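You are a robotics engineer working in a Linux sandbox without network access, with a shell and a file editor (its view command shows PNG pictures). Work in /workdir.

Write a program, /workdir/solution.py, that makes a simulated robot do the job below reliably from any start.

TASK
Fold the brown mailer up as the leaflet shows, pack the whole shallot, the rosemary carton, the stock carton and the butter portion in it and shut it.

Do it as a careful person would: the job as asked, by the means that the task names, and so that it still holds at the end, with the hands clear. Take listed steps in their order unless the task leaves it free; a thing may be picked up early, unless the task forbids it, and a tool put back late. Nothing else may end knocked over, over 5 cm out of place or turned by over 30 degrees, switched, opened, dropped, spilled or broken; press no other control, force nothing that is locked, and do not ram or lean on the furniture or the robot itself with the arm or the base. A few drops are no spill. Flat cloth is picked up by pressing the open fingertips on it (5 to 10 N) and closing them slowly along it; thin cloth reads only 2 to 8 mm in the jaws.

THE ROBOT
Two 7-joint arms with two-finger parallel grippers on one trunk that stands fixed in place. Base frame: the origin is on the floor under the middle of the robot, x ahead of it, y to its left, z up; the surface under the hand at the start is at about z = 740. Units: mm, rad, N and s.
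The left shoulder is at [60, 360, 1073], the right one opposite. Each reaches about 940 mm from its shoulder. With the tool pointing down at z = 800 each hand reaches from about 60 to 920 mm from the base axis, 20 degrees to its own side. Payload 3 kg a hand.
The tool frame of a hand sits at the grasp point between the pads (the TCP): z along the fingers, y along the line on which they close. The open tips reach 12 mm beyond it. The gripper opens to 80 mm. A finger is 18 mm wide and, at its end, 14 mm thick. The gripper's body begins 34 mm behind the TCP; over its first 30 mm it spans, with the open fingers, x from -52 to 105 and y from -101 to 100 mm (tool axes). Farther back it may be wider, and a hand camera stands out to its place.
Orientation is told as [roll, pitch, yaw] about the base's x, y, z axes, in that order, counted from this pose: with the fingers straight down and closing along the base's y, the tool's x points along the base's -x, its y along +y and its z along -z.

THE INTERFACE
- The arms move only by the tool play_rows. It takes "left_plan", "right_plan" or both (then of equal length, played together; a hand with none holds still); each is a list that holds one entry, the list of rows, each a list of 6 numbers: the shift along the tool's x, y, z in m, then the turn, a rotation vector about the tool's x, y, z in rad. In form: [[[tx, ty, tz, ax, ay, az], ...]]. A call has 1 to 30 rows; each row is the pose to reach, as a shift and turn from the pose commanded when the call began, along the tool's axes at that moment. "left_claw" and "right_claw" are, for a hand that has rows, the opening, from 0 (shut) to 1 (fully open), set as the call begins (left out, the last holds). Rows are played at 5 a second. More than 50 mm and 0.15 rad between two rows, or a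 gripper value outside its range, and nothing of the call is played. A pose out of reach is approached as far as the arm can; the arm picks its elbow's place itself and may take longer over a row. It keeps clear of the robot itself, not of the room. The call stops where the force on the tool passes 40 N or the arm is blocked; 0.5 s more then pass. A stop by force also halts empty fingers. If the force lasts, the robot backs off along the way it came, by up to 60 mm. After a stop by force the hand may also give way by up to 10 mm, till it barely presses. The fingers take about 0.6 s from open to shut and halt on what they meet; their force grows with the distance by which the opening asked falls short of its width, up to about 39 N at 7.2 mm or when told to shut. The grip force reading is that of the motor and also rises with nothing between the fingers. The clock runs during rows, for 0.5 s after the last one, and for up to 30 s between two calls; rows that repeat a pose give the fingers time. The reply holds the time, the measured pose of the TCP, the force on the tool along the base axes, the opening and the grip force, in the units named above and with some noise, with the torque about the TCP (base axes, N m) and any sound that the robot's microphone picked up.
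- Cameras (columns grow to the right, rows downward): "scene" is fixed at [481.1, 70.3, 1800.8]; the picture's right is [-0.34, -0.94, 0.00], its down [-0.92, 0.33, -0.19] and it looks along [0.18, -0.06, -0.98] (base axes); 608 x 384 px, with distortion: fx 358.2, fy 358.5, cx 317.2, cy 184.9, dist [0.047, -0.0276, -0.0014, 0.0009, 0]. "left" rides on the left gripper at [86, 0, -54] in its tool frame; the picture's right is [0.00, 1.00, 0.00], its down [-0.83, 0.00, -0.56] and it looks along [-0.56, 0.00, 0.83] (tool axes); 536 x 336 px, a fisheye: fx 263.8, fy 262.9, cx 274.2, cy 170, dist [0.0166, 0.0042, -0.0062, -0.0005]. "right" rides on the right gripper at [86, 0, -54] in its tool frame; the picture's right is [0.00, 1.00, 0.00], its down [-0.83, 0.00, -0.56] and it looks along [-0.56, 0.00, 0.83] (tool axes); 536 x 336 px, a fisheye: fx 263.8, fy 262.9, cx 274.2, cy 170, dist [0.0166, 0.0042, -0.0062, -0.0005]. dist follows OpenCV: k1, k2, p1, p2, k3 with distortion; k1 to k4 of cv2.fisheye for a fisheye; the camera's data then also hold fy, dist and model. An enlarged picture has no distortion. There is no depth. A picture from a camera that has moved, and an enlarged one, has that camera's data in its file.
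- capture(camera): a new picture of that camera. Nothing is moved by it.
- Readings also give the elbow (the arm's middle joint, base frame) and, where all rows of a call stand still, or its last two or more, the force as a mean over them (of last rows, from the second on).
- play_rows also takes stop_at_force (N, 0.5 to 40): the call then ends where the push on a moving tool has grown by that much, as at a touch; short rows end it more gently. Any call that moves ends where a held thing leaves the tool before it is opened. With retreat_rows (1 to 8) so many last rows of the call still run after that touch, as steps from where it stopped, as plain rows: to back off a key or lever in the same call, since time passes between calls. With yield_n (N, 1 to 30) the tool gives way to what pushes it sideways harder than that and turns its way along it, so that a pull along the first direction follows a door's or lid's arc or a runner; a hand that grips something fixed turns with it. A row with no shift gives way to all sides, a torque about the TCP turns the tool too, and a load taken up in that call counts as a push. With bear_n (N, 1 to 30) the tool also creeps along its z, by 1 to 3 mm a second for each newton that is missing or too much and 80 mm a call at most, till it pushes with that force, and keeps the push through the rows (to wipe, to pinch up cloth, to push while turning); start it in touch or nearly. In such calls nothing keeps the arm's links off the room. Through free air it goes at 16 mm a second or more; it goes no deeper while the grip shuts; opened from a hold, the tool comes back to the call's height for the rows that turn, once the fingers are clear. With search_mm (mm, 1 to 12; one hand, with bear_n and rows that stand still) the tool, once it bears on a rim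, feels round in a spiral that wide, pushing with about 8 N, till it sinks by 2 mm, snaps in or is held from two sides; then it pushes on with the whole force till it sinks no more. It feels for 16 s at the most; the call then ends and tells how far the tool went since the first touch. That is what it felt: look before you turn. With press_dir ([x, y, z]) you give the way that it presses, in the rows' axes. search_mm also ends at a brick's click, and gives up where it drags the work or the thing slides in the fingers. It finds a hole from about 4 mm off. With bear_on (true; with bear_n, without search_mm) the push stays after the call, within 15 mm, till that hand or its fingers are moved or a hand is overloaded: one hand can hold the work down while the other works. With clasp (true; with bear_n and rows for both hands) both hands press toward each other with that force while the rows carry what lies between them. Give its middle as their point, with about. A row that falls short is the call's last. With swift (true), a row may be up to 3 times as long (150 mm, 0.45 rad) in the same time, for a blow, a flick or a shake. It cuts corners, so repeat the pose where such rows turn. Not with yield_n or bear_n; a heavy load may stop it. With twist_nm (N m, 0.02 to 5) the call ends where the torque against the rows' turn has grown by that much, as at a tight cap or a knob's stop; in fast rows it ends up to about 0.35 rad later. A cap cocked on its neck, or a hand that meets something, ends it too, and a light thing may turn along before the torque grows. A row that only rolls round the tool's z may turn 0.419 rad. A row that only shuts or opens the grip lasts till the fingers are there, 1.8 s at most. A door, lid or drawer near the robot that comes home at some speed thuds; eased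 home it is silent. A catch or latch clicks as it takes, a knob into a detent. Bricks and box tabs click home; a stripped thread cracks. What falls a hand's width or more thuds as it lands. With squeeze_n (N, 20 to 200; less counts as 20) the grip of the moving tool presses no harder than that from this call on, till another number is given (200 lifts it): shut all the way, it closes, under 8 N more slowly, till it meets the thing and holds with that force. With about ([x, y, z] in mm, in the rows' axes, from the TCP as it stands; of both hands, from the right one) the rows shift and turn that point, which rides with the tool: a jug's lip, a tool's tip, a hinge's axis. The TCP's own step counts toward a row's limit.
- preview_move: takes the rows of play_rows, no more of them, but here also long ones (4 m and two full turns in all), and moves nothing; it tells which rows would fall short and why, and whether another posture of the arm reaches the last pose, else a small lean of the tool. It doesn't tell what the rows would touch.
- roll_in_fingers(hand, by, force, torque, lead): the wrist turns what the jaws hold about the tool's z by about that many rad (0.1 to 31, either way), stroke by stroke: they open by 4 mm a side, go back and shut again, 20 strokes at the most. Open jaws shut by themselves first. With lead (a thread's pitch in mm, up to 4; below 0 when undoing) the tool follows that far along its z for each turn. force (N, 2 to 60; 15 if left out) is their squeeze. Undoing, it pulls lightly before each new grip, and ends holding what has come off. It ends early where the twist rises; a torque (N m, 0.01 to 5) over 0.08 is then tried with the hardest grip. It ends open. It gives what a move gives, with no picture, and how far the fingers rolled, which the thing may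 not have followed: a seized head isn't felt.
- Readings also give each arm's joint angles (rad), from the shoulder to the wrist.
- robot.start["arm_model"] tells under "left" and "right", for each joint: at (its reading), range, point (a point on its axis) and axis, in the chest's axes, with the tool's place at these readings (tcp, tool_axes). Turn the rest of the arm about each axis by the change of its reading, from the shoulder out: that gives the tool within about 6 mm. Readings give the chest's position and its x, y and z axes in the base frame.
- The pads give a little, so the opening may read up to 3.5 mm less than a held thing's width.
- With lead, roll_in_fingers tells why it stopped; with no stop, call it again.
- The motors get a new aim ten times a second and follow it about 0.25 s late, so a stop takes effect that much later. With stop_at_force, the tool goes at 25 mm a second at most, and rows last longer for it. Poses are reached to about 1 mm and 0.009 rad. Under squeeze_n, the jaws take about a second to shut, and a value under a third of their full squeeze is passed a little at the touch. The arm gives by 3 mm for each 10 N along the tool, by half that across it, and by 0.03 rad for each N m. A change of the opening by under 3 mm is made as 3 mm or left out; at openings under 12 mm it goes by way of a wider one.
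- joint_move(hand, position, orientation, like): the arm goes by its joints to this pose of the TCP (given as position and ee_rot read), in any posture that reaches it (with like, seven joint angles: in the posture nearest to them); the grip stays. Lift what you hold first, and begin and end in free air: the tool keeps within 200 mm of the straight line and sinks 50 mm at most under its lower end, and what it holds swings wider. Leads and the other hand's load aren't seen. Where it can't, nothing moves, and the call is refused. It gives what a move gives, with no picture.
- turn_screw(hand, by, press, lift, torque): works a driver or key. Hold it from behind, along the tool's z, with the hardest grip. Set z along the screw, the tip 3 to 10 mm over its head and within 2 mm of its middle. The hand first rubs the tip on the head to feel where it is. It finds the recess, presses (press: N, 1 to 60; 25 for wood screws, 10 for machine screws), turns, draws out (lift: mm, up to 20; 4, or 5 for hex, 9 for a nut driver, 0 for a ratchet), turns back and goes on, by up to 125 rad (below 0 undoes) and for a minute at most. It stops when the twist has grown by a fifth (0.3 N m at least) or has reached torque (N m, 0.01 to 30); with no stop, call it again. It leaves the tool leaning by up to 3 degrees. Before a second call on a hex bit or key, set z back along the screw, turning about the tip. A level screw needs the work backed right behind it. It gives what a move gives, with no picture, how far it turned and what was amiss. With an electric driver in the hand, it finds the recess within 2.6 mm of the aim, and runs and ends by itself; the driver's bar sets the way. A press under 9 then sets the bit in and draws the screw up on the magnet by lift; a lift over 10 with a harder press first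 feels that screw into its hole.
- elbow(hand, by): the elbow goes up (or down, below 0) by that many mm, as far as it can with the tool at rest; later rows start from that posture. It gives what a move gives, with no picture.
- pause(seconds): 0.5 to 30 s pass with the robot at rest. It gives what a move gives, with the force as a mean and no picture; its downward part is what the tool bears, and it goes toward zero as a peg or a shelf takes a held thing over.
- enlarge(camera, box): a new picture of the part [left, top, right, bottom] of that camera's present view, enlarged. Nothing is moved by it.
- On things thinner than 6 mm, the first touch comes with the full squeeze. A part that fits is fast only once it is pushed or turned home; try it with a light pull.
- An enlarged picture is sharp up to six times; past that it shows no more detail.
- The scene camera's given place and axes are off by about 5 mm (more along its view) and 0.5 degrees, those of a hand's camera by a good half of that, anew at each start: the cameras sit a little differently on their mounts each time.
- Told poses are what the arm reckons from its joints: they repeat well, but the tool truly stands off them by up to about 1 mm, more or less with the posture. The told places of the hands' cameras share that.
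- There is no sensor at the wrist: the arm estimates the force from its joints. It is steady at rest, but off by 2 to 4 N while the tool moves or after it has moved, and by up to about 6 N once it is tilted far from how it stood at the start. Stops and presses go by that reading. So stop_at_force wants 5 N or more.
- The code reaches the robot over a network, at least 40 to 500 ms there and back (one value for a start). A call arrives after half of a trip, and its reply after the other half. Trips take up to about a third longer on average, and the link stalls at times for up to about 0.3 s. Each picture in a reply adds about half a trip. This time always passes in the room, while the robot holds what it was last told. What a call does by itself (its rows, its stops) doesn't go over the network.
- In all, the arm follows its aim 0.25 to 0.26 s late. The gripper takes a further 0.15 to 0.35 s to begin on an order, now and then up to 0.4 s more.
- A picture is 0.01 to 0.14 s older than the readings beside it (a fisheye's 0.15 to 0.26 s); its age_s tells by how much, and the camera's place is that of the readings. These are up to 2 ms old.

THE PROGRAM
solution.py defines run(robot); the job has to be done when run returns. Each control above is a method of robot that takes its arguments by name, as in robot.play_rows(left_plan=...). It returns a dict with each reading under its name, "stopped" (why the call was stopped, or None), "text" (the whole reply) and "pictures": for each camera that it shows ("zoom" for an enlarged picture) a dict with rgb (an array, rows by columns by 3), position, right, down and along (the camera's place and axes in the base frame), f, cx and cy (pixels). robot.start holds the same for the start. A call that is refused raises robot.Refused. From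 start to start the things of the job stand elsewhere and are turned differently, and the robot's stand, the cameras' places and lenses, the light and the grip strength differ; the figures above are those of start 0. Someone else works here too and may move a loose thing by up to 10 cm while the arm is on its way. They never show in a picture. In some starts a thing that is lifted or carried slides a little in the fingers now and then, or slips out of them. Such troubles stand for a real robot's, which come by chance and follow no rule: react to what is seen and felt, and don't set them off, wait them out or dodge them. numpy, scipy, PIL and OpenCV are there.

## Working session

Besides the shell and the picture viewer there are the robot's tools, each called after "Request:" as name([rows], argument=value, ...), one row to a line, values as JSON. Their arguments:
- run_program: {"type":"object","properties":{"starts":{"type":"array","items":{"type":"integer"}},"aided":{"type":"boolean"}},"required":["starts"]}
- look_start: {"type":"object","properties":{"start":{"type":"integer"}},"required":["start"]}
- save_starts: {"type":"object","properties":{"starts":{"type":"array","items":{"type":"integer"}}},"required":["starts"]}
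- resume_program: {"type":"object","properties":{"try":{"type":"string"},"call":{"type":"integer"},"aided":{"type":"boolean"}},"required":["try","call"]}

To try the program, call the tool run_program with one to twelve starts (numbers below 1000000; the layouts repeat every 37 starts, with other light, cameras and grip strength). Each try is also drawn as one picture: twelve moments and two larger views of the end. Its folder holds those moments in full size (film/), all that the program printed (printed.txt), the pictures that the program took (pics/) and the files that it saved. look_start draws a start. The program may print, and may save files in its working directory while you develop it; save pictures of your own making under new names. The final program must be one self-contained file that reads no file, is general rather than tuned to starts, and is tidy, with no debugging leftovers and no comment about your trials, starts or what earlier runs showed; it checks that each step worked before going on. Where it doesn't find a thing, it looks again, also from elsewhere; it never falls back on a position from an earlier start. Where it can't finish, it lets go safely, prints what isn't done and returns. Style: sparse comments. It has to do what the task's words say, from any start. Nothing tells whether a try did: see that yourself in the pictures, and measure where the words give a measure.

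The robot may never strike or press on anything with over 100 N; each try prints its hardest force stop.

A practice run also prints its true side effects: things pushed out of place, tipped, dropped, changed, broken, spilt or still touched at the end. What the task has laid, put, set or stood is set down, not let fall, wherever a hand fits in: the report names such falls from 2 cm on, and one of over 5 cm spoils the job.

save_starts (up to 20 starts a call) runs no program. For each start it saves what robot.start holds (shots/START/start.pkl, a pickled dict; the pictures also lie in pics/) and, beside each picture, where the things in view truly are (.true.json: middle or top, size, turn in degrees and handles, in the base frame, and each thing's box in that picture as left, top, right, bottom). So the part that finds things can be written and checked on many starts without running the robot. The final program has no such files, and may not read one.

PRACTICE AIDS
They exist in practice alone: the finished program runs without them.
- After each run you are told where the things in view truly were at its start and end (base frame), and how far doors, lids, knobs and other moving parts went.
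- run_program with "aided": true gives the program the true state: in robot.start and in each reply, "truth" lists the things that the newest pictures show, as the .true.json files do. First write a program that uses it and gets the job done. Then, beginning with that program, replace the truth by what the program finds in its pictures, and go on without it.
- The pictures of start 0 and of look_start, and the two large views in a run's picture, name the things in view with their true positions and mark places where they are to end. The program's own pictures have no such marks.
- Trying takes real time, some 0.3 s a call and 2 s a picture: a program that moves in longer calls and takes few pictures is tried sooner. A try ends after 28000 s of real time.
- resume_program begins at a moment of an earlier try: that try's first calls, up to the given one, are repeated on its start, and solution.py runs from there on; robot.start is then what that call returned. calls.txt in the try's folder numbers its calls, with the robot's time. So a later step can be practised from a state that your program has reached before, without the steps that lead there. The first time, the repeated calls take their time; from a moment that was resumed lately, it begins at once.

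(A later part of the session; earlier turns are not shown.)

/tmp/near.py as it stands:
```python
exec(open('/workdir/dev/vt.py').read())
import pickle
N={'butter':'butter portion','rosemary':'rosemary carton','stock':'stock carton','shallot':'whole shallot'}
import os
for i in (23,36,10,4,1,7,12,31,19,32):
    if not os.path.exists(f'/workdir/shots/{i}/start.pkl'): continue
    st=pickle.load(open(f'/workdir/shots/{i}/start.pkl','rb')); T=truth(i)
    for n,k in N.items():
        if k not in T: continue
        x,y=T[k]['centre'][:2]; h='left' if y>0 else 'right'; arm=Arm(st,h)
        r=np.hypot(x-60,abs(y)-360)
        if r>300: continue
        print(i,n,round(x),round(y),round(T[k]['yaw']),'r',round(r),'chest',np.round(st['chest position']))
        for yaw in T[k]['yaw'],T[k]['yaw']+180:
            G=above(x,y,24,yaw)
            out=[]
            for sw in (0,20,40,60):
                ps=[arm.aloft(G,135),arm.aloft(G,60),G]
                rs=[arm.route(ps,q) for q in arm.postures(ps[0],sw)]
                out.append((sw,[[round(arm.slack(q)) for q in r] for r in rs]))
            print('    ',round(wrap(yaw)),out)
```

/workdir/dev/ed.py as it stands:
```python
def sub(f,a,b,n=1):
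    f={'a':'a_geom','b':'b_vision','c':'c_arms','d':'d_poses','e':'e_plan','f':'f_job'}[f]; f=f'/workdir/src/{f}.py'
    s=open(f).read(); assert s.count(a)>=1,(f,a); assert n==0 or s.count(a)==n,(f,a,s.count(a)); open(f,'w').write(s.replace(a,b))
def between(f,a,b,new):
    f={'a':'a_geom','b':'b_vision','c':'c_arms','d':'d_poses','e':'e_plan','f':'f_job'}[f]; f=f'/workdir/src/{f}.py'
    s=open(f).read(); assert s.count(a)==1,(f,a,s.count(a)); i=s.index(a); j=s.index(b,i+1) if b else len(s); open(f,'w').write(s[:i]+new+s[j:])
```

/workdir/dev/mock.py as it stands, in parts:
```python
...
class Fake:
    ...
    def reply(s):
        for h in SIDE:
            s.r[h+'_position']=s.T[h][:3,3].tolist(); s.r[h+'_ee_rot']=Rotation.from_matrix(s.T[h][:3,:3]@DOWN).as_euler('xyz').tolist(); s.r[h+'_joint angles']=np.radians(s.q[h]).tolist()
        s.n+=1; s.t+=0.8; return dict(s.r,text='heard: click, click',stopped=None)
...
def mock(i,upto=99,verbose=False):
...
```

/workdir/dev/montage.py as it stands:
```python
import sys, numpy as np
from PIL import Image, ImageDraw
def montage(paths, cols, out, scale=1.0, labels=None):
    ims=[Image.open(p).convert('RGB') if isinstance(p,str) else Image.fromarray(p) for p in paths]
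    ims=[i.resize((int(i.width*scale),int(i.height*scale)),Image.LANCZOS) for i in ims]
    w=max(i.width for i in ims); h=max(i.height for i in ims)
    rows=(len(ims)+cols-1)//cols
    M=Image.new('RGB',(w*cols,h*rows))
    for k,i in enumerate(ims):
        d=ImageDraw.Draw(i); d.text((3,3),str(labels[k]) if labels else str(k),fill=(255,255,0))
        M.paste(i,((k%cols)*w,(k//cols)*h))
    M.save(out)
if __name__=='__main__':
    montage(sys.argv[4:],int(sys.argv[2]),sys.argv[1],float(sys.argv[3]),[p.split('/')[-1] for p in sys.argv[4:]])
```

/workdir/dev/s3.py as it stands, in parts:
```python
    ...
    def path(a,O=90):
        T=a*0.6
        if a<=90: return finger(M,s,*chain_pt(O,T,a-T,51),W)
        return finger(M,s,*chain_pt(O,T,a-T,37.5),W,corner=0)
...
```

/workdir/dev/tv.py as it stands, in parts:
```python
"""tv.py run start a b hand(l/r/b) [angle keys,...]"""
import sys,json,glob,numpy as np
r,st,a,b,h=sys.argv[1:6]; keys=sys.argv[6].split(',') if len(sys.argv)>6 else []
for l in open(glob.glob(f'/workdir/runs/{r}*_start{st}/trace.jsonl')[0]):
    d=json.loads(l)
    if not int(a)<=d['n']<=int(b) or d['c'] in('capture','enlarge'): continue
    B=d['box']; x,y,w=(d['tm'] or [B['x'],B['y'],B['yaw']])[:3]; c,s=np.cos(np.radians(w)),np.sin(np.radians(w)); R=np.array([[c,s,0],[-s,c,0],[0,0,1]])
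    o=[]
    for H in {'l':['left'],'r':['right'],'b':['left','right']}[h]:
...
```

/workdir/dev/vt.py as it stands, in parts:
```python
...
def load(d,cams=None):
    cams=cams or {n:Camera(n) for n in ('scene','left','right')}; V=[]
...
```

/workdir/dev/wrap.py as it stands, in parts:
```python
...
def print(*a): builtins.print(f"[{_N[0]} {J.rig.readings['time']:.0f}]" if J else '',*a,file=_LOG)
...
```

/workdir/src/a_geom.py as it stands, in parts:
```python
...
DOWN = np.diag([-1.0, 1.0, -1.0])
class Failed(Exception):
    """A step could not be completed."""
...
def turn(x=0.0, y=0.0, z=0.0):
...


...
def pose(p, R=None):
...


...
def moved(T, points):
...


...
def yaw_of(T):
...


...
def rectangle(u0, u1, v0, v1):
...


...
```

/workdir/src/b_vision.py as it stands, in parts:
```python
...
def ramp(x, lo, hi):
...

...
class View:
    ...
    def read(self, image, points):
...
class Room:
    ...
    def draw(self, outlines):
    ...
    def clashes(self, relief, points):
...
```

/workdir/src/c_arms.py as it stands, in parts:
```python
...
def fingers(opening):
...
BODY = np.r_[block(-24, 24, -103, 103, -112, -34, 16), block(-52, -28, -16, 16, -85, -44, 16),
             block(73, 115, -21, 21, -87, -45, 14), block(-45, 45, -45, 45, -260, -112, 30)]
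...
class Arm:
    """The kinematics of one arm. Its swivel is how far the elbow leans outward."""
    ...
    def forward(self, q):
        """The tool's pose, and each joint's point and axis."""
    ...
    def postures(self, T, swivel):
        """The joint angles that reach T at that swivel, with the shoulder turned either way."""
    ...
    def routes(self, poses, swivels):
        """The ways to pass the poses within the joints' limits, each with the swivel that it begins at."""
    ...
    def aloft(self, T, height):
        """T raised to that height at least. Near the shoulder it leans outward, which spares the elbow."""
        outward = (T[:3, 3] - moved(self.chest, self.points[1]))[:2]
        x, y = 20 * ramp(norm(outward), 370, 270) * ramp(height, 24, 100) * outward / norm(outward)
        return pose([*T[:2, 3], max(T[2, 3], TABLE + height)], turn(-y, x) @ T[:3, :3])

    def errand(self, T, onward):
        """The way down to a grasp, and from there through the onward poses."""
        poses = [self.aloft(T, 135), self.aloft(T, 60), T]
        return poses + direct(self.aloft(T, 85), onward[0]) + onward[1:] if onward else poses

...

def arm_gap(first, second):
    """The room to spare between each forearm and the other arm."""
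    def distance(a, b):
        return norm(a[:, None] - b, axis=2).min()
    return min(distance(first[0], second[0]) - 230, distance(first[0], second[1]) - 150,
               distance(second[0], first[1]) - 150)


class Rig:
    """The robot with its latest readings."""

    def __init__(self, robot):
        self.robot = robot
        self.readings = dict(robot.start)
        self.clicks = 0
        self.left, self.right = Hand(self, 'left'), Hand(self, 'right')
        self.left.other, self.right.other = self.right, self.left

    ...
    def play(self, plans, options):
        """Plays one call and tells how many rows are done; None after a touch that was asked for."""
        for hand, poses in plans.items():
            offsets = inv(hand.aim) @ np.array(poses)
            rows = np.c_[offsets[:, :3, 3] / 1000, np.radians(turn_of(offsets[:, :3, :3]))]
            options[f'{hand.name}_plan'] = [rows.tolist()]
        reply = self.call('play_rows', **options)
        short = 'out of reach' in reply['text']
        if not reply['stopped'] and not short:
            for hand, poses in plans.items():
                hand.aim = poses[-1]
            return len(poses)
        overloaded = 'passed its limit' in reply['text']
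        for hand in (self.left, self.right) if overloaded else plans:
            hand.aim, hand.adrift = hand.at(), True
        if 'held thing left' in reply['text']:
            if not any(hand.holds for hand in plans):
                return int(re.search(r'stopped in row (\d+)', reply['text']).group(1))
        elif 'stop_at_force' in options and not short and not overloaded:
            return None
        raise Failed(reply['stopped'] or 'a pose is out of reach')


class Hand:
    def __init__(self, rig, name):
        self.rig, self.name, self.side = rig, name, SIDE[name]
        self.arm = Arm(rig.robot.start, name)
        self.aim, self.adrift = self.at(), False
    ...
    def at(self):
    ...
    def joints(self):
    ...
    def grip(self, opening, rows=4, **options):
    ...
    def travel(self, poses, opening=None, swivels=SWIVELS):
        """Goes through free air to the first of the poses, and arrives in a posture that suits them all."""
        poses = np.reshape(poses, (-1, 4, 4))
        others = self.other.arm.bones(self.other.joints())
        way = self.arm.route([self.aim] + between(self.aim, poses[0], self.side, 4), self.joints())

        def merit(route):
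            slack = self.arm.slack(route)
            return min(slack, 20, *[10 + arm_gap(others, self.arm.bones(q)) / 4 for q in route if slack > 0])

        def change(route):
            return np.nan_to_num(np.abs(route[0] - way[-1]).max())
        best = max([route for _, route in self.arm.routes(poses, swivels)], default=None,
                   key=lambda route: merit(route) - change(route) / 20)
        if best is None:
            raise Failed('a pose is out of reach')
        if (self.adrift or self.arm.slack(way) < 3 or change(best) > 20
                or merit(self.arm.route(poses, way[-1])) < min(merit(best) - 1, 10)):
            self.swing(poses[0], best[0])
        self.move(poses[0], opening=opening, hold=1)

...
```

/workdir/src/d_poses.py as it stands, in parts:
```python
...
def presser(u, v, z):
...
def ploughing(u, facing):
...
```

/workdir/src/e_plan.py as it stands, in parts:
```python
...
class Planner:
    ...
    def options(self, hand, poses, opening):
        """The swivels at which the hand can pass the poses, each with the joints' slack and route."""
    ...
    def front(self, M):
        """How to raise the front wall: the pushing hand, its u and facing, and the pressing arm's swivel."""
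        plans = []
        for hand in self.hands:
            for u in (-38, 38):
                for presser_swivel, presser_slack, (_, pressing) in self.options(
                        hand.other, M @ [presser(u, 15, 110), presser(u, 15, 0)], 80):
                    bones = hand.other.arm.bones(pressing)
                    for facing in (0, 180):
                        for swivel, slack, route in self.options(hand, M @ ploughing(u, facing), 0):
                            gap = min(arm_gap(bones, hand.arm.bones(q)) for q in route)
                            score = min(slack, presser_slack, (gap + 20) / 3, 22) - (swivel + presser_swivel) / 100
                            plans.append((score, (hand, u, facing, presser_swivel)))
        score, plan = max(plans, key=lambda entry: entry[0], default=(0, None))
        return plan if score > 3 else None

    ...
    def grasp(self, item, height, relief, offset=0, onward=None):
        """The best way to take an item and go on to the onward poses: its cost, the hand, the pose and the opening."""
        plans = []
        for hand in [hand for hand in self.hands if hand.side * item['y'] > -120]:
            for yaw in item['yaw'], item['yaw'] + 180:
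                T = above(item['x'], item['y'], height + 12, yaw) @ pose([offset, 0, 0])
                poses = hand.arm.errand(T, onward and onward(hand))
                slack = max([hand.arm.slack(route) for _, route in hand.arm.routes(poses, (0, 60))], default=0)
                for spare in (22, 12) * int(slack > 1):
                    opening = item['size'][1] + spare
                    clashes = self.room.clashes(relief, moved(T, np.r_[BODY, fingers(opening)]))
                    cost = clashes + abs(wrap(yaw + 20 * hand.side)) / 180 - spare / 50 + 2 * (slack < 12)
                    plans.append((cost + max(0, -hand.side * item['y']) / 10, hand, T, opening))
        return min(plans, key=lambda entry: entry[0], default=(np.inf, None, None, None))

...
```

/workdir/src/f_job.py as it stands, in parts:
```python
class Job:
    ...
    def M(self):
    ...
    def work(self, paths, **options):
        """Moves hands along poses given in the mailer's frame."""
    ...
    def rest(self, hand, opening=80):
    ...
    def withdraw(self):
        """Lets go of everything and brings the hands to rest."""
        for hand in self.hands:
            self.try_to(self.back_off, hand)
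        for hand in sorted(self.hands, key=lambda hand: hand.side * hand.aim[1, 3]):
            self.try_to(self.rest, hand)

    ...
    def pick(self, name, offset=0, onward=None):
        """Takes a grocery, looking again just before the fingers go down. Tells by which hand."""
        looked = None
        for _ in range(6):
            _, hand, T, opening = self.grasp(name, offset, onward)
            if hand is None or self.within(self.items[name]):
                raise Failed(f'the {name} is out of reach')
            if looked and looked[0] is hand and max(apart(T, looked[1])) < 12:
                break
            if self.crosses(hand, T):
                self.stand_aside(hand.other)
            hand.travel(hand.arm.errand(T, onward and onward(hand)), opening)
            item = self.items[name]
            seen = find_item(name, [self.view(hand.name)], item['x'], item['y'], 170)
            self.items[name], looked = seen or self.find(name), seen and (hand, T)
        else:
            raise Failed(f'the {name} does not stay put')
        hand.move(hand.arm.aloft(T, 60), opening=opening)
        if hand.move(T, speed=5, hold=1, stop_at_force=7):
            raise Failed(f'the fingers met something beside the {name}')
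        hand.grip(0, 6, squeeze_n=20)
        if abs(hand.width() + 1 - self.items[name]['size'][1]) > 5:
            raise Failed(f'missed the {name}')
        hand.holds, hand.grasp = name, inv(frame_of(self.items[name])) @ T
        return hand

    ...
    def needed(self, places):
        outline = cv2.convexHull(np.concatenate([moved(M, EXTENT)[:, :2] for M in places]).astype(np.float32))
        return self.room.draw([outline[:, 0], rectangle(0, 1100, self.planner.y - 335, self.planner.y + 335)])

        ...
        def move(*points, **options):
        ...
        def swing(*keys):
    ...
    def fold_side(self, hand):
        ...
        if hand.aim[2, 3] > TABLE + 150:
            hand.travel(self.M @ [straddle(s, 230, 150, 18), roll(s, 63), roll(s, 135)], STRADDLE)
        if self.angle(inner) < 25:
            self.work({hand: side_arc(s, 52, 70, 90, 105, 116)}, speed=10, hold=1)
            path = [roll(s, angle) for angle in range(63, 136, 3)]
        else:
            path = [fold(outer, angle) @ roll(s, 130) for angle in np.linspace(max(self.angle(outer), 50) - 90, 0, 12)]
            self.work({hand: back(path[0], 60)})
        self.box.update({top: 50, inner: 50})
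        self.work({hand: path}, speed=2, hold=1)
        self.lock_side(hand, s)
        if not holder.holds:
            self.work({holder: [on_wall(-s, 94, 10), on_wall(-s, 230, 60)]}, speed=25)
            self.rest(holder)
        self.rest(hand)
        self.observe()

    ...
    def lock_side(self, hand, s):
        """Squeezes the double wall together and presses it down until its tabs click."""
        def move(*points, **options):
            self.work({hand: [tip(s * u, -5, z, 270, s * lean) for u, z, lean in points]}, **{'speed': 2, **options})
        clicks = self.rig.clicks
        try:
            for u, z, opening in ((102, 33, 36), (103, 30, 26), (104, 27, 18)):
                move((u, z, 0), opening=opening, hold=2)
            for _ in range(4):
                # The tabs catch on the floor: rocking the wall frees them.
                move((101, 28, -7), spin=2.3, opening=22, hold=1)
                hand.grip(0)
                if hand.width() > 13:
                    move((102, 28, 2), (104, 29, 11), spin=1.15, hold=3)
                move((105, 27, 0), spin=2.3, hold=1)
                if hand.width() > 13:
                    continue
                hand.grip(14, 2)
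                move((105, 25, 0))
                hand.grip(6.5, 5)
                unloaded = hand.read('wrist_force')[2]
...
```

View /workdir/runs/081_start4/film.png

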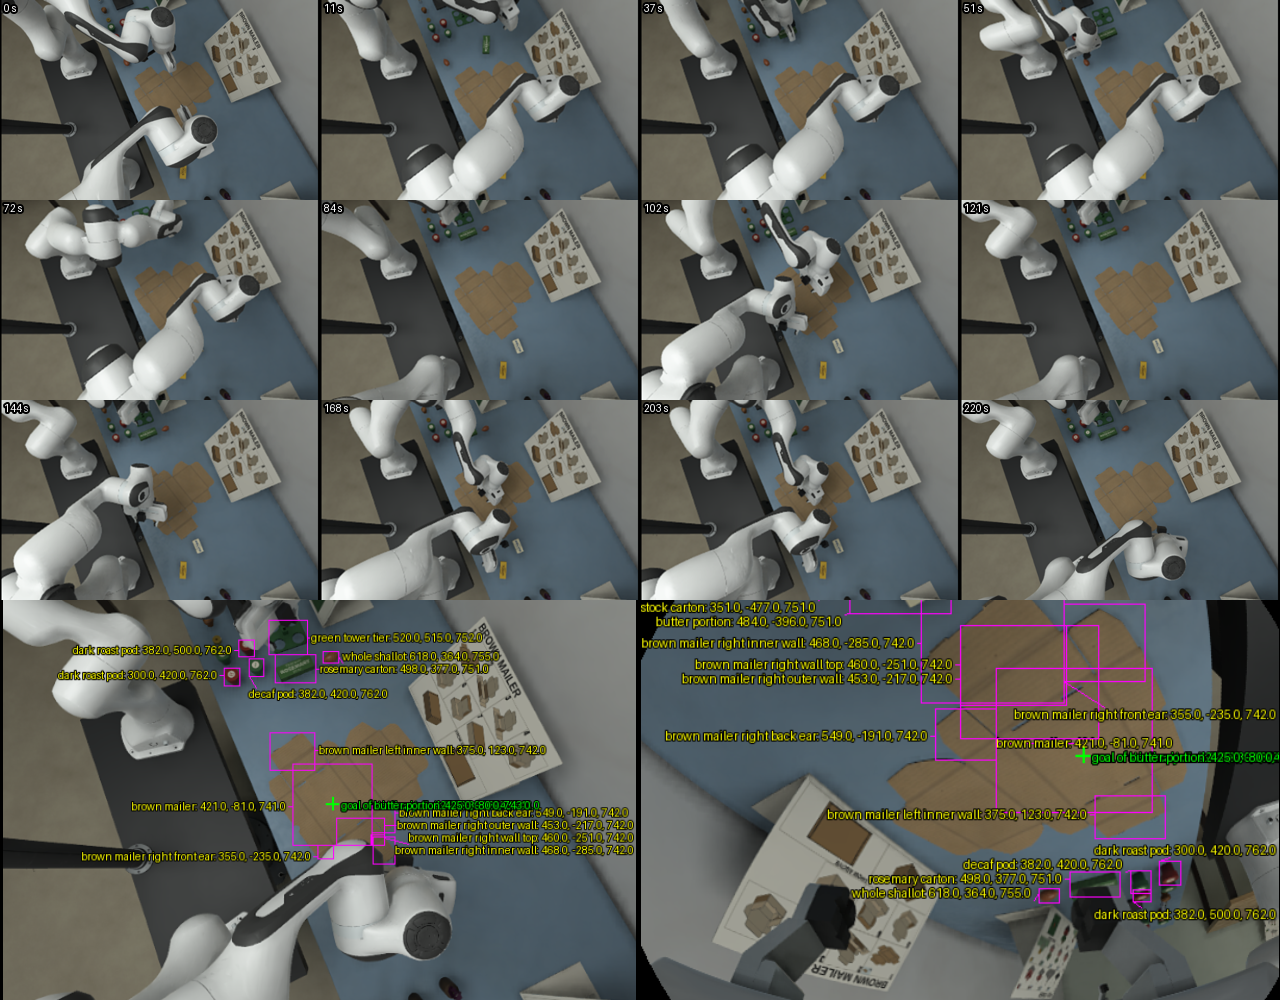

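```bash
cd /workdir && cat > /tmp/t.py <<'E'
import sys; sys.argv=['x']; __name__='x'
exec(open('/workdir/dev/mock.py').read())
for i in (4,15,10,1):
    j=mock(i,0); P=j.planner; M=j.M; print(np.round(M[:2,3]),round(yaw_of(M)),P.front(M)[0].name,P.front(M)[1:])
    for hand in P.hands:
        for u in (-38,38):
            for ps,pslack,(_,pr) in P.options(hand.other, M @ [presser(u, 15, 110), presser(u, 15, 0)], 80):
                if abs(pr[0])>90: continue
                bones=hand.other.arm.bones(pr); o=[]
                for facing in (0,180):
                    for sw,slack,route in P.options(hand, M @ ploughing(u, facing), 0):
                        if abs(route[0][0])<90: o.append((facing,sw,round(slack),round(min(arm_gap(bones, hand.arm.bones(q)) for q in route))))
                if o: print('  ',hand.name,u,'presser',ps,round(pslack),o)
E
python3 /tmp/t.py
```

```text
start 4
[421. -80.] -77 right (-38, 180, 50)
   left -38 presser 5 50 [(0, 5, 27, -51), (0, 25, 31, -64), (0, 50, 38, -67), (180, 5, 30, -51), (180, 25, 31, -64), (180, 50, 38, -67)]
   left -38 presser 25 52 [(0, 5, 27, -14), (0, 25, 31, -29), (0, 50, 38, -40), (180, 5, 30, -14), (180, 25, 31, -29), (180, 50, 38, -40)]
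   left -38 presser 50 37 [(0, 5, 27, 2), (0, 25, 31, -8), (0, 50, 38, -20), (180, 5, 30, 2), (180, 25, 31, -8), (180, 50, 38, -20)]
   left 38 presser 5 45 [(0, 5, 27, -41), (0, 25, 39, -62), (0, 50, 37, -70), (180, 5, 45, -41), (180, 25, 39, -63), (180, 50, 37, -70)]
   left 38 presser 25 47 [(0, 5, 27, -15), (0, 25, 39, -24), (0, 50, 37, -38), (180, 5, 45, -15), (180, 25, 39, -24), (180, 50, 37, -38)]
   left 38 presser 50 38 [(0, 5, 27, -3), (0, 25, 39, -5), (0, 50, 37, -19), (180, 5, 45, -3), (180, 25, 39, -5), (180, 50, 37, -19)]
   right -38 presser 5 57 [(0, 25, 9, -29), (0, 50, 11, -14), (180, 25, 9, -29), (180, 50, 11, -14)]
   right -38 presser 25 51 [(0, 25, 9, 3), (0, 50, 11, 7), (180, 25, 9, 3), (180, 50, 11, 7)]
   right -38 presser 50 35 [(0, 25, 9, 26), (0, 50, 11, 26), (180, 25, 9, 26), (180, 50, 11, 26)]
   right 38 presser 5 53 [(0, 25, 0, -33), (0, 50, 3, -9), (180, 25, 0, -33), (180, 50, 3, -9)]
   right 38 presser 25 46 [(0, 25, 0, -7), (0, 50, 3, 8), (180, 25, 0, -7), (180, 50, 3, 8)]
   right 38 presser 50 31 [(0, 25, 0, 17), (0, 50, 3, 25), (180, 25, 0, 17), (180, 50, 3, 25)]
start 15
[464. -96.] -69 right (-38, 180, 25)
   left -38 presser 5 43 [(0, 5, 32, -62), (0, 25, 38, -82), (0, 50, 38, -93), (180, 5, 44, -62), (180, 25, 38, -82), (180, 50, 38, -93)]
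   left -38 presser 25 52 [(0, 5, 32, -27), (0, 25, 38, -47), (0, 50, 38, -55), (180, 5, 44, -26), (180, 25, 38, -47), (180, 50, 38, -55)]
   left -38 presser 50 36 [(0, 5, 32, -8), (0, 25, 38, -23), (0, 50, 38, -37), (180, 5, 44, -8), (180, 25, 38, -23), (180, 50, 38, -37)]
   left 38 presser 5 37 [(0, 5, 31, -71), (0, 25, 47, -88), (0, 50, 34, -103), (180, 5, 56, -71), (180, 25, 47, -88), (180, 50, 34, -103)]
   left 38 presser 25 52 [(0, 5, 31, -28), (0, 25, 47, -48), (0, 50, 34, -56), (180, 5, 56, -27), (180, 25, 47, -48), (180, 50, 34, -56)]
   left 38 presser 50 36 [(0, 5, 31, -13), (0, 25, 47, -24), (0, 50, 34, -37), (180, 5, 56, -13), (180, 25, 47, -24), (180, 50, 34, -37)]
   right -38 presser 5 57 [(0, 25, 9, -14), (0, 50, 9, -9), (180, 50, 9, -9)]
   right -38 presser 25 49 [(0, 25, 9, 11), (0, 50, 9, 11), (180, 50, 9, 11)]
   right -38 presser 50 33 [(0, 25, 9, 30), (0, 50, 9, 30), (180, 50, 9, 30)]
   right 38 presser 5 48 [(0, 50, 6, -4)]
   right 38 presser 25 42 [(0, 50, 6, 12)]
   right 38 presser 50 29 [(0, 50, 6, 29)]
start 10
[422. -12.] -109 left (38, 180, 50)
   left -38 presser 5 56 [(0, 25, 9, -19), (0, 50, 13, -13), (180, 25, 13, -19), (180, 50, 13, -13)]
   left -38 presser 25 52 [(0, 25, 9, 8), (0, 50, 13, 8), (180, 25, 13, 8), (180, 50, 13, 8)]
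   left -38 presser 50 35 [(0, 25, 9, 28), (0, 50, 13, 28), (180, 25, 13, 28), (180, 50, 13, 28)]
   left 38 presser 5 43 [(0, 25, 17, -19), (0, 50, 21, -16), (180, 5, 17, -25), (180, 25, 21, -19), (180, 50, 21, -16)]
   left 38 presser 25 43 [(0, 25, 17, 8), (0, 50, 21, 8), (180, 5, 17, 8), (180, 25, 21, 8), (180, 50, 21, 8)]
   left 38 presser 50 39 [(0, 25, 17, 27), (0, 50, 21, 27), (180, 5, 17, 27), (180, 25, 21, 27), (180, 50, 21, 27)]
   right -38 presser 5 47 [(0, 5, 34, -62), (0, 25, 32, -77), (0, 50, 40, -80), (180, 5, 29, -62), (180, 25, 32, -77), (180, 50, 40, -80)]
   right -38 presser 25 51 [(0, 5, 34, -25), (0, 25, 32, -39), (0, 50, 40, -50), (180, 5, 29, -25), (180, 25, 32, -39), (180, 50, 40, -50)]
   right -38 presser 50 35 [(0, 5, 34, -4), (0, 25, 32, -19), (0, 50, 40, -31), (180, 5, 29, -4), (180, 25, 32, -19), (180, 50, 40, -31)]
   right 38 presser 5 51 [(0, 5, 20, -74), (0, 25, 22, -77), (0, 50, 26, -77), (180, 5, 20, -74), (180, 25, 22, -76), (180, 50, 26, -77)]
   right 38 presser 25 49 [(0, 5, 20, -38), (0, 25, 22, -43), (0, 50, 26, -52), (180, 5, 20, -38), (180, 25, 22, -43), (180, 50, 26, -52)]
   right 38 presser 50 34 [(0, 5, 20, -12), (0, 25, 22, -24), (0, 50, 26, -32), (180, 5, 20, -12), (180, 25, 22, -23), (180, 50, 26, -32)]
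start 1
[496. 154.] -120 left (-38, 180, 25)
   left -38 presser 5 39 [(180, 25, 1, 7), (180, 50, 9, 7)]
   left -38 presser 25 35 [(180, 25, 1, 19), (180, 50, 9, 19)]
   left -38 presser 50 23 [(180, 25, 1, 33), (180, 50, 9, 33)]
   left 38 presser 5 51 [(180, 50, 7, 0)]
   left 38 presser 25 44 [(180, 50, 7, 18)]
   left 38 presser 50 30 [(180, 50, 7, 37)]
   right -38 presser 5 27 [(0, 5, 46, -114), (0, 25, 40, -128), (0, 50, 28, -141), (180, 5, 36, -114), (180, 25, 40, -128), (180, 50, 28, -141)]
   right -38 presser 25 41 [(0, 5, 46, -75), (0, 25, 40, -86), (0, 50, 28, -97), (180, 5, 36, -75), (180, 25, 40, -86), (180, 50, 28, -97)]
   right -38 presser 50 36 [(0, 5, 46, -42), (0, 25, 40, -56), (0, 50, 28, -65), (180, 5, 36, -42), (180, 25, 40, -56), (180, 50, 28, -64)]
   right 38 presser 5 33 [(0, 5, 56, -96), (0, 25, 49, -115), (0, 50, 33, -129), (180, 5, 39, -96), (180, 25, 49, -115), (180, 50, 33, -129)]
   right 38 presser 25 47 [(0, 5, 56, -49), (0, 25, 49, -68), (0, 50, 33, -83), (180, 5, 39, -49), (180, 25, 49, -68), (180, 50, 33, -83)]
   right 38 presser 50 36 [(0, 5, 56, -28), (0, 25, 49, -46), (0, 50, 33, -59), (180, 5, 39, -27), (180, 25, 49, -46), (180, 50, 33, -59)]
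```

```bash
cd /workdir && python3 dev/tv.py 081 31 271 291 b Ro,Rt,Ri,front,back,Lfe,Lbe,Rfe,Rbe; echo; python3 dev/tv.py 078 14 345 385 b Ro,Rt,Ri,Lo,Lt,Li,front,back | head -50
```

```text
271 602 pl 1703 (-230.0 0.0 137.1) F(3 -0 1) w79.5 (212.8 -3.5 82.7) F(-2 2 2) w47.5 Ro=47 Rt=21 Ri=6 Rfe=82 Rbe=81  
274 604 pl 1705 (-101.7 0.5 83.4) F(0 -0 1) w79.5 (212.8 -3.1 82.7) F(-1 2 1) w47.5 Ro=47 Rt=21 Ri=6 Lfe=84 Lbe=84 Rfe=82 Rbe=81  
275 606 pl 1707 (-102.3 0.7 77.6) F(0 -1 5) w79.5 (212.8 -3.1 82.7) F(-1 2 1) w47.5 Ro=47 Rt=21 Ri=6 Lfe=84 Lbe=84 Rfe=82 Rbe=81  
276 607 pl 1707 (-101.9 1.2 76.6) F(0 -1 7) w74.2 (212.7 -3.8 82.7) F(-1 2 1) w47.5 Ro=47 Rt=21 Ri=6 Lfe=84 Lbe=85 Rfe=82 Rbe=81  
277 608 pl 1707 (-102.0 1.2 76.1) F(-1 -1 10) w68.0 (212.7 -3.8 82.8) F(-1 2 1) w47.5 Ro=47 Rt=21 Ri=6 Lfe=84 Lbe=85 Rfe=82 Rbe=81  
278 610 pl 1707 (-102.4 1.6 75.0) F(-1 -0 13) w61.2 (212.4 -3.9 82.8) F(-1 2 1) w47.5 Ro=47 Rt=21 Ri=6 Lfe=84 Lbe=84 Rfe=82 Rbe=81  
279 611 pl 1707 (-102.3 1.0 73.8) F(-1 0 12) w55.5 (212.5 -3.9 82.8) F(-1 2 1) w47.5 Ro=47 Rt=21 Ri=6 Lfe=84 Lbe=84 Rfe=82 Rbe=81  
280 612 pl 1707 (-102.0 1.5 72.6) F(-0 -1 15) w49.5 (212.4 -4.0 82.8) F(-1 2 1) w47.5 Ro=47 Rt=21 Ri=6 Lfe=85 Lbe=85 Rfe=82 Rbe=81  
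281 613 pl 1707 (-101.7 1.2 70.6) F(0 -1 15) w42.6 (212.5 -4.0 82.8) F(-1 2 1) w47.5 Ro=46 Rt=21 Ri=6 Lfe=85 Lbe=85 Rfe=82 Rbe=82  
282 617 pl 1648 (-102.1 1.0 70.5) F(0 -0 12) w42.8 (101.9 -4.4 107.0) F(1 3 1) w47.2 Ro=90 Rt=44 Ri=15 Lfe=85 Lbe=85 Rfe=90 Rbe=90  
283 624 pl 1654 (-101.9 1.1 70.5) F(0 0 12) w42.8 (91.8 -3.9 72.3) F(-3 4 5) w47.5 Ro=89 Rt=86 Ri=16 Lfe=85 Lbe=85 Rfe=90 Rbe=90  
284 629 pl 1654 (-101.9 1.0 70.2) F(0 0 11) w42.4 (99.4 -3.9 54.3) F(-5 2 5) w47.7 Ro=89 Rt=98 Ri=34 Lfe=84 Lbe=84 Rfe=90 Rbe=90  
285 631 pl 1712 (-104.8 1.2 70.1) F(0 -1 12) w43.0 (101.4 -4.0 45.9) F(-4 2 4) w36.0 Ro=89 Rt=98 Ri=53 Lfe=81 Lbe=81 Rfe=90 Rbe=90  
286 633 pl 1712 (-105.8 1.2 70.1) F(0 -1 12) w43.0 (101.8 -3.7 42.9) F(-4 3 4) w26.2 Ro=89 Rt=98 Ri=63 Lfe=81 Lbe=80 Rfe=90 Rbe=90  
287 634 pl 1712 (-108.0 1.2 69.9) F(0 -0 11) w43.0 (99.1 -3.8 42.3) F(-4 1 9) w20.8 Ro=89 Rt=97 Ri=64 Lfe=78 Lbe=77 Rfe=90 Rbe=90  
288 636 pl 1712 (-107.9 1.3 69.8) F(0 -1 10) w42.9 (97.0 -3.7 40.5) F(-1 3 1) w24.8 Ro=90 Rt=96 Ri=64 Lfe=78 Lbe=76 Rfe=90 Rbe=90  
289 638 pl 1720 (-105.0 1.7 70.1) F(2 -1 1) w43.6 (100.9 -4.1 43.1) F(-3 2 2) w15.8 Ro=90 Rt=73 Ri=98 Lfe=83 Lbe=80 Rfe=90 Rbe=90  STOP
290 639 pl 1174 (-102.0 0.6 75.7) F(0 -1 -0) w43.5 (104.0 -3.9 42.4) F(-0 2 2) w9.8 Ro=90 Rt=71 Ri=109 Lfe=84 Lbe=80 Rfe=90 Rbe=90  
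291 641 pl 1176 (-101.8 0.7 75.7) F(1 -1 -0) w51.4 (104.2 -4.7 42.5) F(0 2 3) w9.8 Ro=90 Rt=71 Ri=109 Lfe=84 Lbe=80 Rfe=90 Rbe=90  

345 706 pl 1638 (-231.9 -1.5 136.7) F(-0 -3 2) w80.0 (209.6 -7.8 82.3) F(-0 0 0) w48.0 Ro=48 Rt=18 Ri=9 Lt=-0 Li=-0  
348 708 pl 1640 (-103.8 -0.3 83.8) F(-0 -2 2) w80.0 (209.6 -7.7 82.3) F(-1 1 -1) w48.0 Ro=48 Rt=18 Ri=9 Lo=0 Lt=-0  
349 709 pl 1642 (-103.7 0.0 77.5) F(1 -3 5) w80.0 (209.6 -7.7 82.3) F(-1 1 -0) w48.0 Ro=48 Rt=18 Ri=9 Lo=0 Lt=-0  
350 710 pl 1642 (-103.7 0.5 76.7) F(-1 -2 6) w73.8 (209.6 -8.5 82.4) F(-1 1 -0) w48.0 Ro=48 Rt=18 Ri=9 Lo=0 Lt=-0  
351 711 pl 1642 (-103.8 0.6 75.9) F(-2 -1 10) w67.6 (209.3 -8.5 82.4) F(-1 1 -0) w48.0 Ro=48 Rt=18 Ri=9 Lo=0 Lt=-0  
352 713 pl 1642 (-104.2 0.4 74.7) F(-2 -3 14) w62.0 (209.3 -8.6 82.4) F(-1 1 -0) w48.0 Ro=48 Rt=18 Ri=9 Lo=0 Lt=-0  
353 714 pl 1642 (-104.1 0.6 73.5) F(-3 -3 14) w55.5 (209.3 -8.6 82.4) F(-1 1 -0) w48.0 Ro=48 Rt=18 Ri=9 Lo=0 Lt=-0  
354 716 pl 1642 (-103.9 0.8 72.2) F(-2 -1 17) w49.6 (209.3 -8.6 82.4) F(-1 1 -0) w48.0 Ro=48 Rt=18 Ri=9 Lo=0 Lt=-0  
355 717 pl 1642 (-104.5 0.8 70.6) F(-1 -1 15) w42.8 (209.4 -8.6 82.4) F(-1 1 -0) w48.0 Ro=48 Rt=18 Ri=9 Lo=0 Lt=-0  
356 721 pl 1583 (-104.7 0.8 70.4) F(-2 -1 15) w42.8 (101.2 -5.6 106.7) F(4 1 1) w47.7 Ro=90 Rt=40 Ri=21 Lo=1 Lt=-0  
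357 728 pl 1589 (-104.5 0.8 70.4) F(-1 -1 15) w42.8 (90.3 -5.5 72.8) F(0 0 2) w48.0 Ro=90 Rt=79 Ri=22 Lo=1 Lt=-0  
358 733 pl 1589 (-104.5 0.8 70.3) F(-1 -1 15) w42.8 (98.1 -5.0 53.5) F(-3 -0 3) w48.4 Ro=89 Rt=98 Ri=32 Lo=1 Lt=-0  
359 735 pl 1647 (-105.1 0.8 70.3) F(-2 -1 14) w43.1 (101.9 -4.7 47.0) F(-2 -1 3) w36.6 Ro=89 Rt=98 Ri=51 Lo=0 Lt=-0  
360 736 pl 1647 (-106.2 0.8 70.2) F(-2 -2 13) w43.4 (101.8 -4.7 43.1) F(-1 -0 3) w26.7 Ro=89 Rt=98 Ri=61 Lo=0 Lt=-0  
361 738 pl 1647 (-107.3 0.8 70.1) F(-2 -1 12) w43.1 (100.3 -5.0 41.8) F(-3 -1 8) w20.5 Ro=89 Rt=96 Ri=66 Lo=0 Lt=-0  
362 740 pl 1647 (-107.4 0.8 70.1) F(-2 -2 12) w43.1 (97.8 -5.0 40.6) F(4 0 2) w24.8 Ro=90 Rt=96 Ri=64 Lo=0 Lt=-0  
363 741 pl 1655 (-101.5 -0.0 69.9) F(-2 -3 13) w43.4 (105.1 -4.6 41.5) F(6 0 3) w10.2 Ro=90 Rt=70 Ri=110 Lo=0 Lt=-0  
364 743 pl 1647 (-101.6 0.7 69.9) F(0 0 14) w43.4 (105.4 -4.7 41.4) F(-5 1 0) w9.0 Ro=90 Rt=67 Ri=113 Lo=0 Lt=-0  
365 745 pl 1661 (-102.4 0.6 69.7) F(-1 -1 13) w43.1 (104.2 -5.0 41.4) F(-2 -0 -1) w14.3 Ro=90 Rt=72 Ri=102 Lo=0 Lt=-0  
366 746 pl 1647 (-102.4 0.6 69.7) F(-1 0 12) w43.1 (104.5 -4.7 39.0) F(-5 0 5) w14.6 Ro=90 Rt=72 Ri=102 Lo=0 Lt=-0  
367 748 pl 1663 (-103.5 0.5 69.5) F(-1 -0 12) w43.1 (105.5 -4.8 38.7) F(-3 -2 6) w9.0 Ro=90 Rt=71 Ri=109 Lo=0 Lt=-0  
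368 750 pl 1647 (-103.5 0.5 69.5) F(-1 0 12) w43.1 (105.5 -4.8 38.6) F(-1 -5 16) w9.0 Ro=90 Rt=71 Ri=109 Lo=0 Lt=-0  
369 751 pl 1647 (-103.6 0.5 69.5) F(-1 0 11) w43.1 (105.5 -4.7 38.6) F(-0 -6 18) w9.0 Ro=90 Rt=72 Ri=108 Lo=0 Lt=-0  
370 752 pl 1647 (-103.6 0.4 69.5) F(-1 0 11) w43.1 (105.5 -4.7 38.5) F(0 -7 21) w9.0 Ro=90 Rt=72 Ri=108 Lo=0 Lt=-0  
371 754 pl 1647 (-103.4 0.4 69.5) F(-1 1 11) w43.1 (105.8 -4.6 38.2) F(1 -6 24) w9.3 Ro=90 Rt=75 Ri=106 Lo=0 Lt=-0  
372 755 pl 1647 (-104.0 0.5 69.3) F(-2 -1 11) w43.1 (105.5 -4.3 32.3) F(1 -2 13) w9.3 Ro=90 Rt=82 Ri=99 Lo=0 Lt=-0 click 
373 758 pa 1668 (-104.0 0.5 69.3) F(-3 -1 11) w43.1 (105.5 -4.3 32.2) F(1 -3 15) w9.3 Ro=90 Rt=82 Ri=99 Lo=0 Lt=-0  
374 759 pl 1647 (-104.5 0.3 69.2) F(-2 -2 11) w43.1 (105.4 -4.1 34.2) F(-1 0 -1) w9.3 Ro=90 Rt=82 Ri=99 Lo=1 Lt=-0  
375 760 pl 1679 (-104.2 0.3 69.2) F(-2 -1 11) w43.1 (105.3 -4.2 35.3) F(1 1 -1) w28.5 Ro=90 Rt=81 Ri=98 Lo=1 Lt=-0  
376 762 pl 1647 (-104.4 0.3 69.2) F(-2 -1 9) w43.1 (105.9 -4.4 132.5) F(0 -1 -0) w28.5 Ro=90 Rt=81 Ri=98 Lo=1 Lt=-0  
377 764 pl 1592 (-241.1 -2.0 136.6) F(0 -3 2) w43.7 (105.4 -4.2 132.1) F(-0 0 -0) w28.5 Ro=90 Rt=81 Ri=98 Lt=-0 Li=-0  
378 765 jo 1145 (-281.9 -13.3 223.2) F(-0 -2 1) w43.7 (105.4 -4.5 132.2) F(1 -0 -1) w28.5 Ro=90 Rt=81 Ri=98 front=89 back=88  
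379 768 jo 1145 (-322.6 -24.8 279.4) F(1 -3 2) w43.7 (105.3 -4.4 132.2) F(1 1 1) w28.5 Ro=90 Rt=81 Ri=98 front=89 back=88  
380 769 pl 1145 (-322.7 -24.8 279.4) F(1 -3 2) w79.7 (105.3 -4.4 132.2) F(1 1 1) w28.5 Ro=90 Rt=81 Ri=98 front=89 back=88  
381 772 pl 1145 (-322.5 -25.4 279.6) F(0 -2 2) w79.7 (317.9 -15.1 279.9) F(-1 -0 -0) w79.7 Ro=90 Rt=81 Lt=-0 Li=-0  
384 773 pl 1145 (-322.5 -25.4 279.6) F(0 -2 2) w79.7 (317.8 -15.0 279.7) F(-1 -0 -0) w79.7 Ro=90 Rt=81 Lt=-0 Li=-0  
385 776 jo 1426 (-322.8 -25.3 279.6) F(1 -2 1) w79.7 (198.8 -41.7 239.4) F(1 1 -1) w79.7 Ro=90 Rt=81 Ri=98 front=89  
```

```bash
cd /workdir && python3 - <<'E'
import sys; sys.path.insert(0,'dev')
from ed import *
# A: tie-break and staged swing
sub('e',"score = min(slack, presser_slack, (gap + 20) / 3, 22) - (swivel + presser_swivel) / 100\n                            plans.append((score, (hand, u, facing, presser_swivel)))",
"score = min(slack, presser_slack, (gap + 20) / 3, 22) - (swivel + presser_swivel) / 100\n                            wound = abs(route[0, 6] + 45) / 100\n                            plans.append((score - wound, (hand, u, facing, presser_swivel)))")
sub('e',"        return plan if score > 3 else None","        return plan if score > 2 else None")
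sub('c','''def arm_gap(first, second):
    """The room to spare between each forearm and the other arm."""
    def distance(a, b):
        return norm(a[:, None] - b, axis=2).min()
    return min(distance(first[0], second[0]) - 230, distance(first[0], second[1]) - 150,
               distance(second[0], first[1]) - 150)
''','''def nearest(a, b):
    return norm(a[:, None] - b, axis=2).min()


def arm_gap(first, second):
    """The room to spare between each forearm and the other arm."""
    return min(nearest(first[0], second[0]) - 230, nearest(first[0], second[1]) - 150,
               nearest(second[0], first[1]) - 150)
''')
sub('c','''            self.swing(poses[0], best[0])
''','''            gaps = [min(arm_gap(others, own), nearest(others[1], own[1]) - 150)
                    for own in map(self.arm.bones, np.linspace(self.joints(), best[0], 9))]
            outside = best[0] - 30 * np.eye(7)[0]
            if min(gaps) < min(gaps[0], gaps[-1], 20) - 15 and self.arm.slack(outside) > 0:
                self.swing(self.arm.forward(outside)[0], outside)
            self.swing(poses[0], best[0])
''')
# B: lean at near grasps
sub('c','''        x, y = 20 * ramp(norm(outward), 370, 270) * ramp(height, 24, 100) * outward / norm(outward)
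''','''        lean = max(20 * ramp(norm(outward), 370, 270) * ramp(height, 24, 100), 14 * ramp(norm(outward), 305, 235))
        x, y = lean * outward / norm(outward)
''')
sub('c',"poses = [self.aloft(T, 135), self.aloft(T, 60), T]","poses = [self.aloft(T, height) for height in (135, 60, 0)]")
sub('e',"hand.arm.routes(poses, (0, 60))","hand.arm.routes(poses, (0, 30))")
sub('e',"clashes = self.room.clashes(relief, moved(T, np.r_[BODY, fingers(opening)]))","clashes = self.room.clashes(relief, moved(poses[2], np.r_[BODY, fingers(opening)]))")
sub('f',"        if hand.move(T, speed=5, hold=1, stop_at_force=7):","        if hand.move(hand.arm.aloft(T, 0), speed=5, hold=1, stop_at_force=7):")
sub('f','''        return self.room.draw([outline[:, 0], rectangle(0, 1100, self.planner.y - 335, self.planner.y + 335)])''',
'''        return self.room.draw([outline[:, 0], rectangle(0, 1100, self.planner.y - 335, self.planner.y + 335),
                               rectangle(0, 335, -520, 520)])''')
# C: ride out overloads
sub('c','''        self.clicks = 0
''','''        self.clicks = 0
        self.patience = 0
''')
between('c',"        overloaded = 'passed its limit' in reply['text']","        raise Failed(reply['stopped'] or 'a pose is out of reach')",'''        overloaded = 'passed its limit' in reply['text']
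        row = int((re.findall(r'stopped in row (\\d+)', reply['text']) or [1])[0])
        aims = {hand: plans[hand][row - 1] if hand in plans else hand.aim for hand in (self.left, self.right)}
        for hand in aims if overloaded else plans:
            hand.aim, hand.adrift = hand.at(), True
        if overloaded and self.patience:
            self.patience -= 1
            self.move(aims, speed=2, spin=2, hold=1, **{key: options[key] for key in options if 'claw' in key})
            return row
        if 'held thing left' in reply['text']:
            if not any(hand.holds for hand in plans):
                return row
        elif 'stop_at_force' in options and not short and not overloaded:
            return None
''')
sub('c','''class Rig:
    """The robot with its latest readings."""''','''class Rig:
    """The robot with its latest readings. Its patience is how many jolts of snapping card it will ride out."""''')
sub('f','''        """Lets go of everything and brings the hands to rest."""
''','''        """Lets go of everything and brings the hands to rest."""
        self.rig.patience = 0
''')
sub('f','''        self.box.update({top: 50, inner: 50})
        self.work({hand: path}, speed=2, hold=1)
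        self.lock_side(hand, s)
''','''        self.box.update({top: 50, inner: 50})
        self.rig.patience = 3
        self.work({hand: path}, speed=2, hold=1)
        self.lock_side(hand, s)
        self.rig.patience = 0
''')
sub('f',"((102, 33, 36), (103, 30, 26), (104, 27, 18))","((102, 33, 36), (102, 30, 26), (101, 27, 18))")
sub('f','''                move((101, 28, -7), spin=2.3, opening=22, hold=1)
                hand.grip(0)
''','''                move((99, 28, -7), spin=2.3, opening=22, hold=1)
                move((102, 28, -7), speed=1, opening=15, hold=1)
                move((104, 28, -7), speed=1, opening=0, hold=2)
''')
E
python3 /tmp/near.py | cut -c1-150 | head -12; sed -i 's/ps=\[arm.aloft(G,135),arm.aloft(G,60),G\]/ps=arm.errand(G,None)/; s/(0,20,40,60)/(0,30)/' /tmp/near.py; python3 /tmp/near.py | cut -c1-150
```

```text
23 butter 338 -264 -122 r 294 chest [   0.    0. 1073.]
     -122 [(0, []), (20, [[10, -24, -67], [10, -24, -67]]), (40, [[13, 10, 13], [13, 10, 13]]), (60, [[15, 12, 12], [15, 12, 12]])]
     58 [(0, [[9, 5, 3]]), (20, [[10, 5, -2], [10, 5, 5]]), (40, [[13, 10, 13], [13, 10, 13]]), (60, [[15, 12, 12], [15, 12, 12]])]
23 shallot 255 222 -165 r 239 chest [   0.    0. 1073.]
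     -165 [(0, [[3, -1, -5]]), (20, [[4, -1, -14], [4, -1, -5]]), (40, [[6, 4, 6], [6, 4, 6]]), (60, [[8, 6, 4], [8, 6, 4]])]
     15 [(0, [[3, -1, -5]]), (20, [[4, -1, -14], [4, -1, -5]]), (40, [[6, 4, -3], [6, 4, -3]]), (60, [[8, 6, 4], [8, 6, 4]])]
36 shallot 269 220 67 r 252 chest [   0.   -0. 1073.]
     67 [(0, [[5, 0, -3]]), (20, []), (40, []), (60, [])]
     -113 [(0, [[5, 0, -3]]), (20, [[6, 0, -51], [6, 0, 2]]), (40, [[8, 5, 8], [8, 5, 8]]), (60, [[10, 7, 5], [10, 7, 5]])]
10 stock 314 -338 -80 r 255 chest [   0.    0. 1073.]
     -80 [(0, [[6, 0, -3]]), (20, [[7, 0, -38], [7, 0, 2]]), (40, []), (60, [])]
     100 [(0, [[6, 0, -3]]), (20, [[7, 0, -38], [7, 0, 2]]), (40, [[9, 5, 8], [9, 5, 8]]), (60, [[11, 7, 6], [11, 7, 6]])]
23 butter 338 -264 -122 r 294 chest [   0.    0. 1073.]
     -122 [(0, []), (30, [[12, 8, 10], [12, 8, 10]])]
     58 [(0, [[9, 5, 4]]), (30, [[12, 8, 10], [12, 8, 10]])]
23 shallot 255 222 -165 r 239 chest [   0.    0. 1073.]
     -165 [(0, [[3, -1, 1]]), (30, [[5, 1, 4], [5, 1, 4]])]
     15 [(0, [[3, -1, 1]]), (30, [[5, 1, 4], [5, 1, 4]])]
36 shallot 269 220 67 r 252 chest [   0.   -0. 1073.]
     67 [(0, [[5, 0, 2]]), (30, [])]
     -113 [(0, [[5, 0, 2]]), (30, [[7, 2, 6], [7, 2, 6]])]
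10 stock 314 -338 -80 r 255 chest [   0.    0. 1073.]
     -80 [(0, [[6, 0, 2]]), (30, [[7, 2, -4], [7, 2, -4]])]
     100 [(0, [[6, 0, 2]]), (30, [[8, 2, 6], [8, 2, 6]])]
4 shallot 297 252 99 r 260 chest [  -0.   -0. 1073.]
     99 [(0, []), (30, [[0, -1, 7], [0, -1, 7]])]
     -81 [(0, [[7, 0, 2]]), (30, [[9, 3, 7], [9, 3, 7]])]
1 shallot 331 360 -51 r 271 chest [  -0.   -0. 1073.]
     -51 [(0, [[8, 2, 3]]), (30, [[10, 5, 8], [10, 5, 8]])]
     129 [(0, []), (30, [[6, 5, 8], [6, 5, 8]])]
7 stock 329 -306 145 r 274 chest [   0.   -0. 1073.]
     145 [(0, [[8, 2, 3]]), (30, [[11, 5, 9], [11, 5, 9]])]
     -35 [(0, [[8, 2, 3]]), (30, [[11, 5, 9], [11, 5, 9]])]
12 shallot 336 290 -1 r 285 chest [  -0.   -0. 1073.]
     -1 [(0, [[9, 4, 3]]), (30, [[11, 6, 10], [11, 6, 10]])]
     179 [(0, [[9, 4, 3]]), (30, [[11, 6, 10], [11, 6, 10]])]
31 shallot 332 275 87 r 285 chest [  -0.   -0. 1073.]
     87 [(0, [[9, 4, 4]]), (30, [])]
     -93 [(0, [[9, 4, 4]]), (30, [[11, 6, 10], [11, 6, 10]])]
19 shallot 345 404 -151 r 288 chest [   0.   -0. 1073.]
     -151 [(0, [[9, 4, 4]]), (30, [[11, 7, 11], [11, 7, 11]])]
     29 [(0, [[9, 4, 4]]), (30, [[11, 7, 11], [11, 7, 11]])]
32 butter 351 -405 57 r 294 chest [  -0.   -0. 1073.]
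     57 [(0, [[9, 5, 4]]), (30, [[12, 8, 10], [12, 8, 10]])]
     -123 [(0, [[5, 5, 4]]), (30, [])]
```

```bash
cd /workdir && cat > /tmp/t.py <<'E'
exec(open('/workdir/dev/vt.py').read())
import pickle
st=pickle.load(open(f'/workdir/shots/23/start.pkl','rb')); arm=Arm(st,'left')
for h in (24,45,60,85,135,200,310):
    o=[]
    for r in (240,255,270,285,300,320,340):
        for lean in range(0,50,2):
            T=pose([60+r,360,740+h],turn(0,lean)@turn(z=-30)@DOWN)
            if max([arm.slack(q) for q in arm.postures(T,0)],default=-9)>4: break
        o.append(lean)
    print(h,o)
E
python3 /tmp/t.py
```

```text
24 [18, 14, 10, 6, 2, 0, 0]
45 [20, 16, 12, 8, 4, 0, 0]
60 [22, 18, 14, 10, 6, 0, 0]
85 [22, 18, 14, 10, 6, 0, 0]
135 [22, 18, 14, 12, 8, 2, 0]
200 [18, 14, 10, 8, 4, 0, 0]
310 [0, 0, 0, 0, 0, 0, 0]
```

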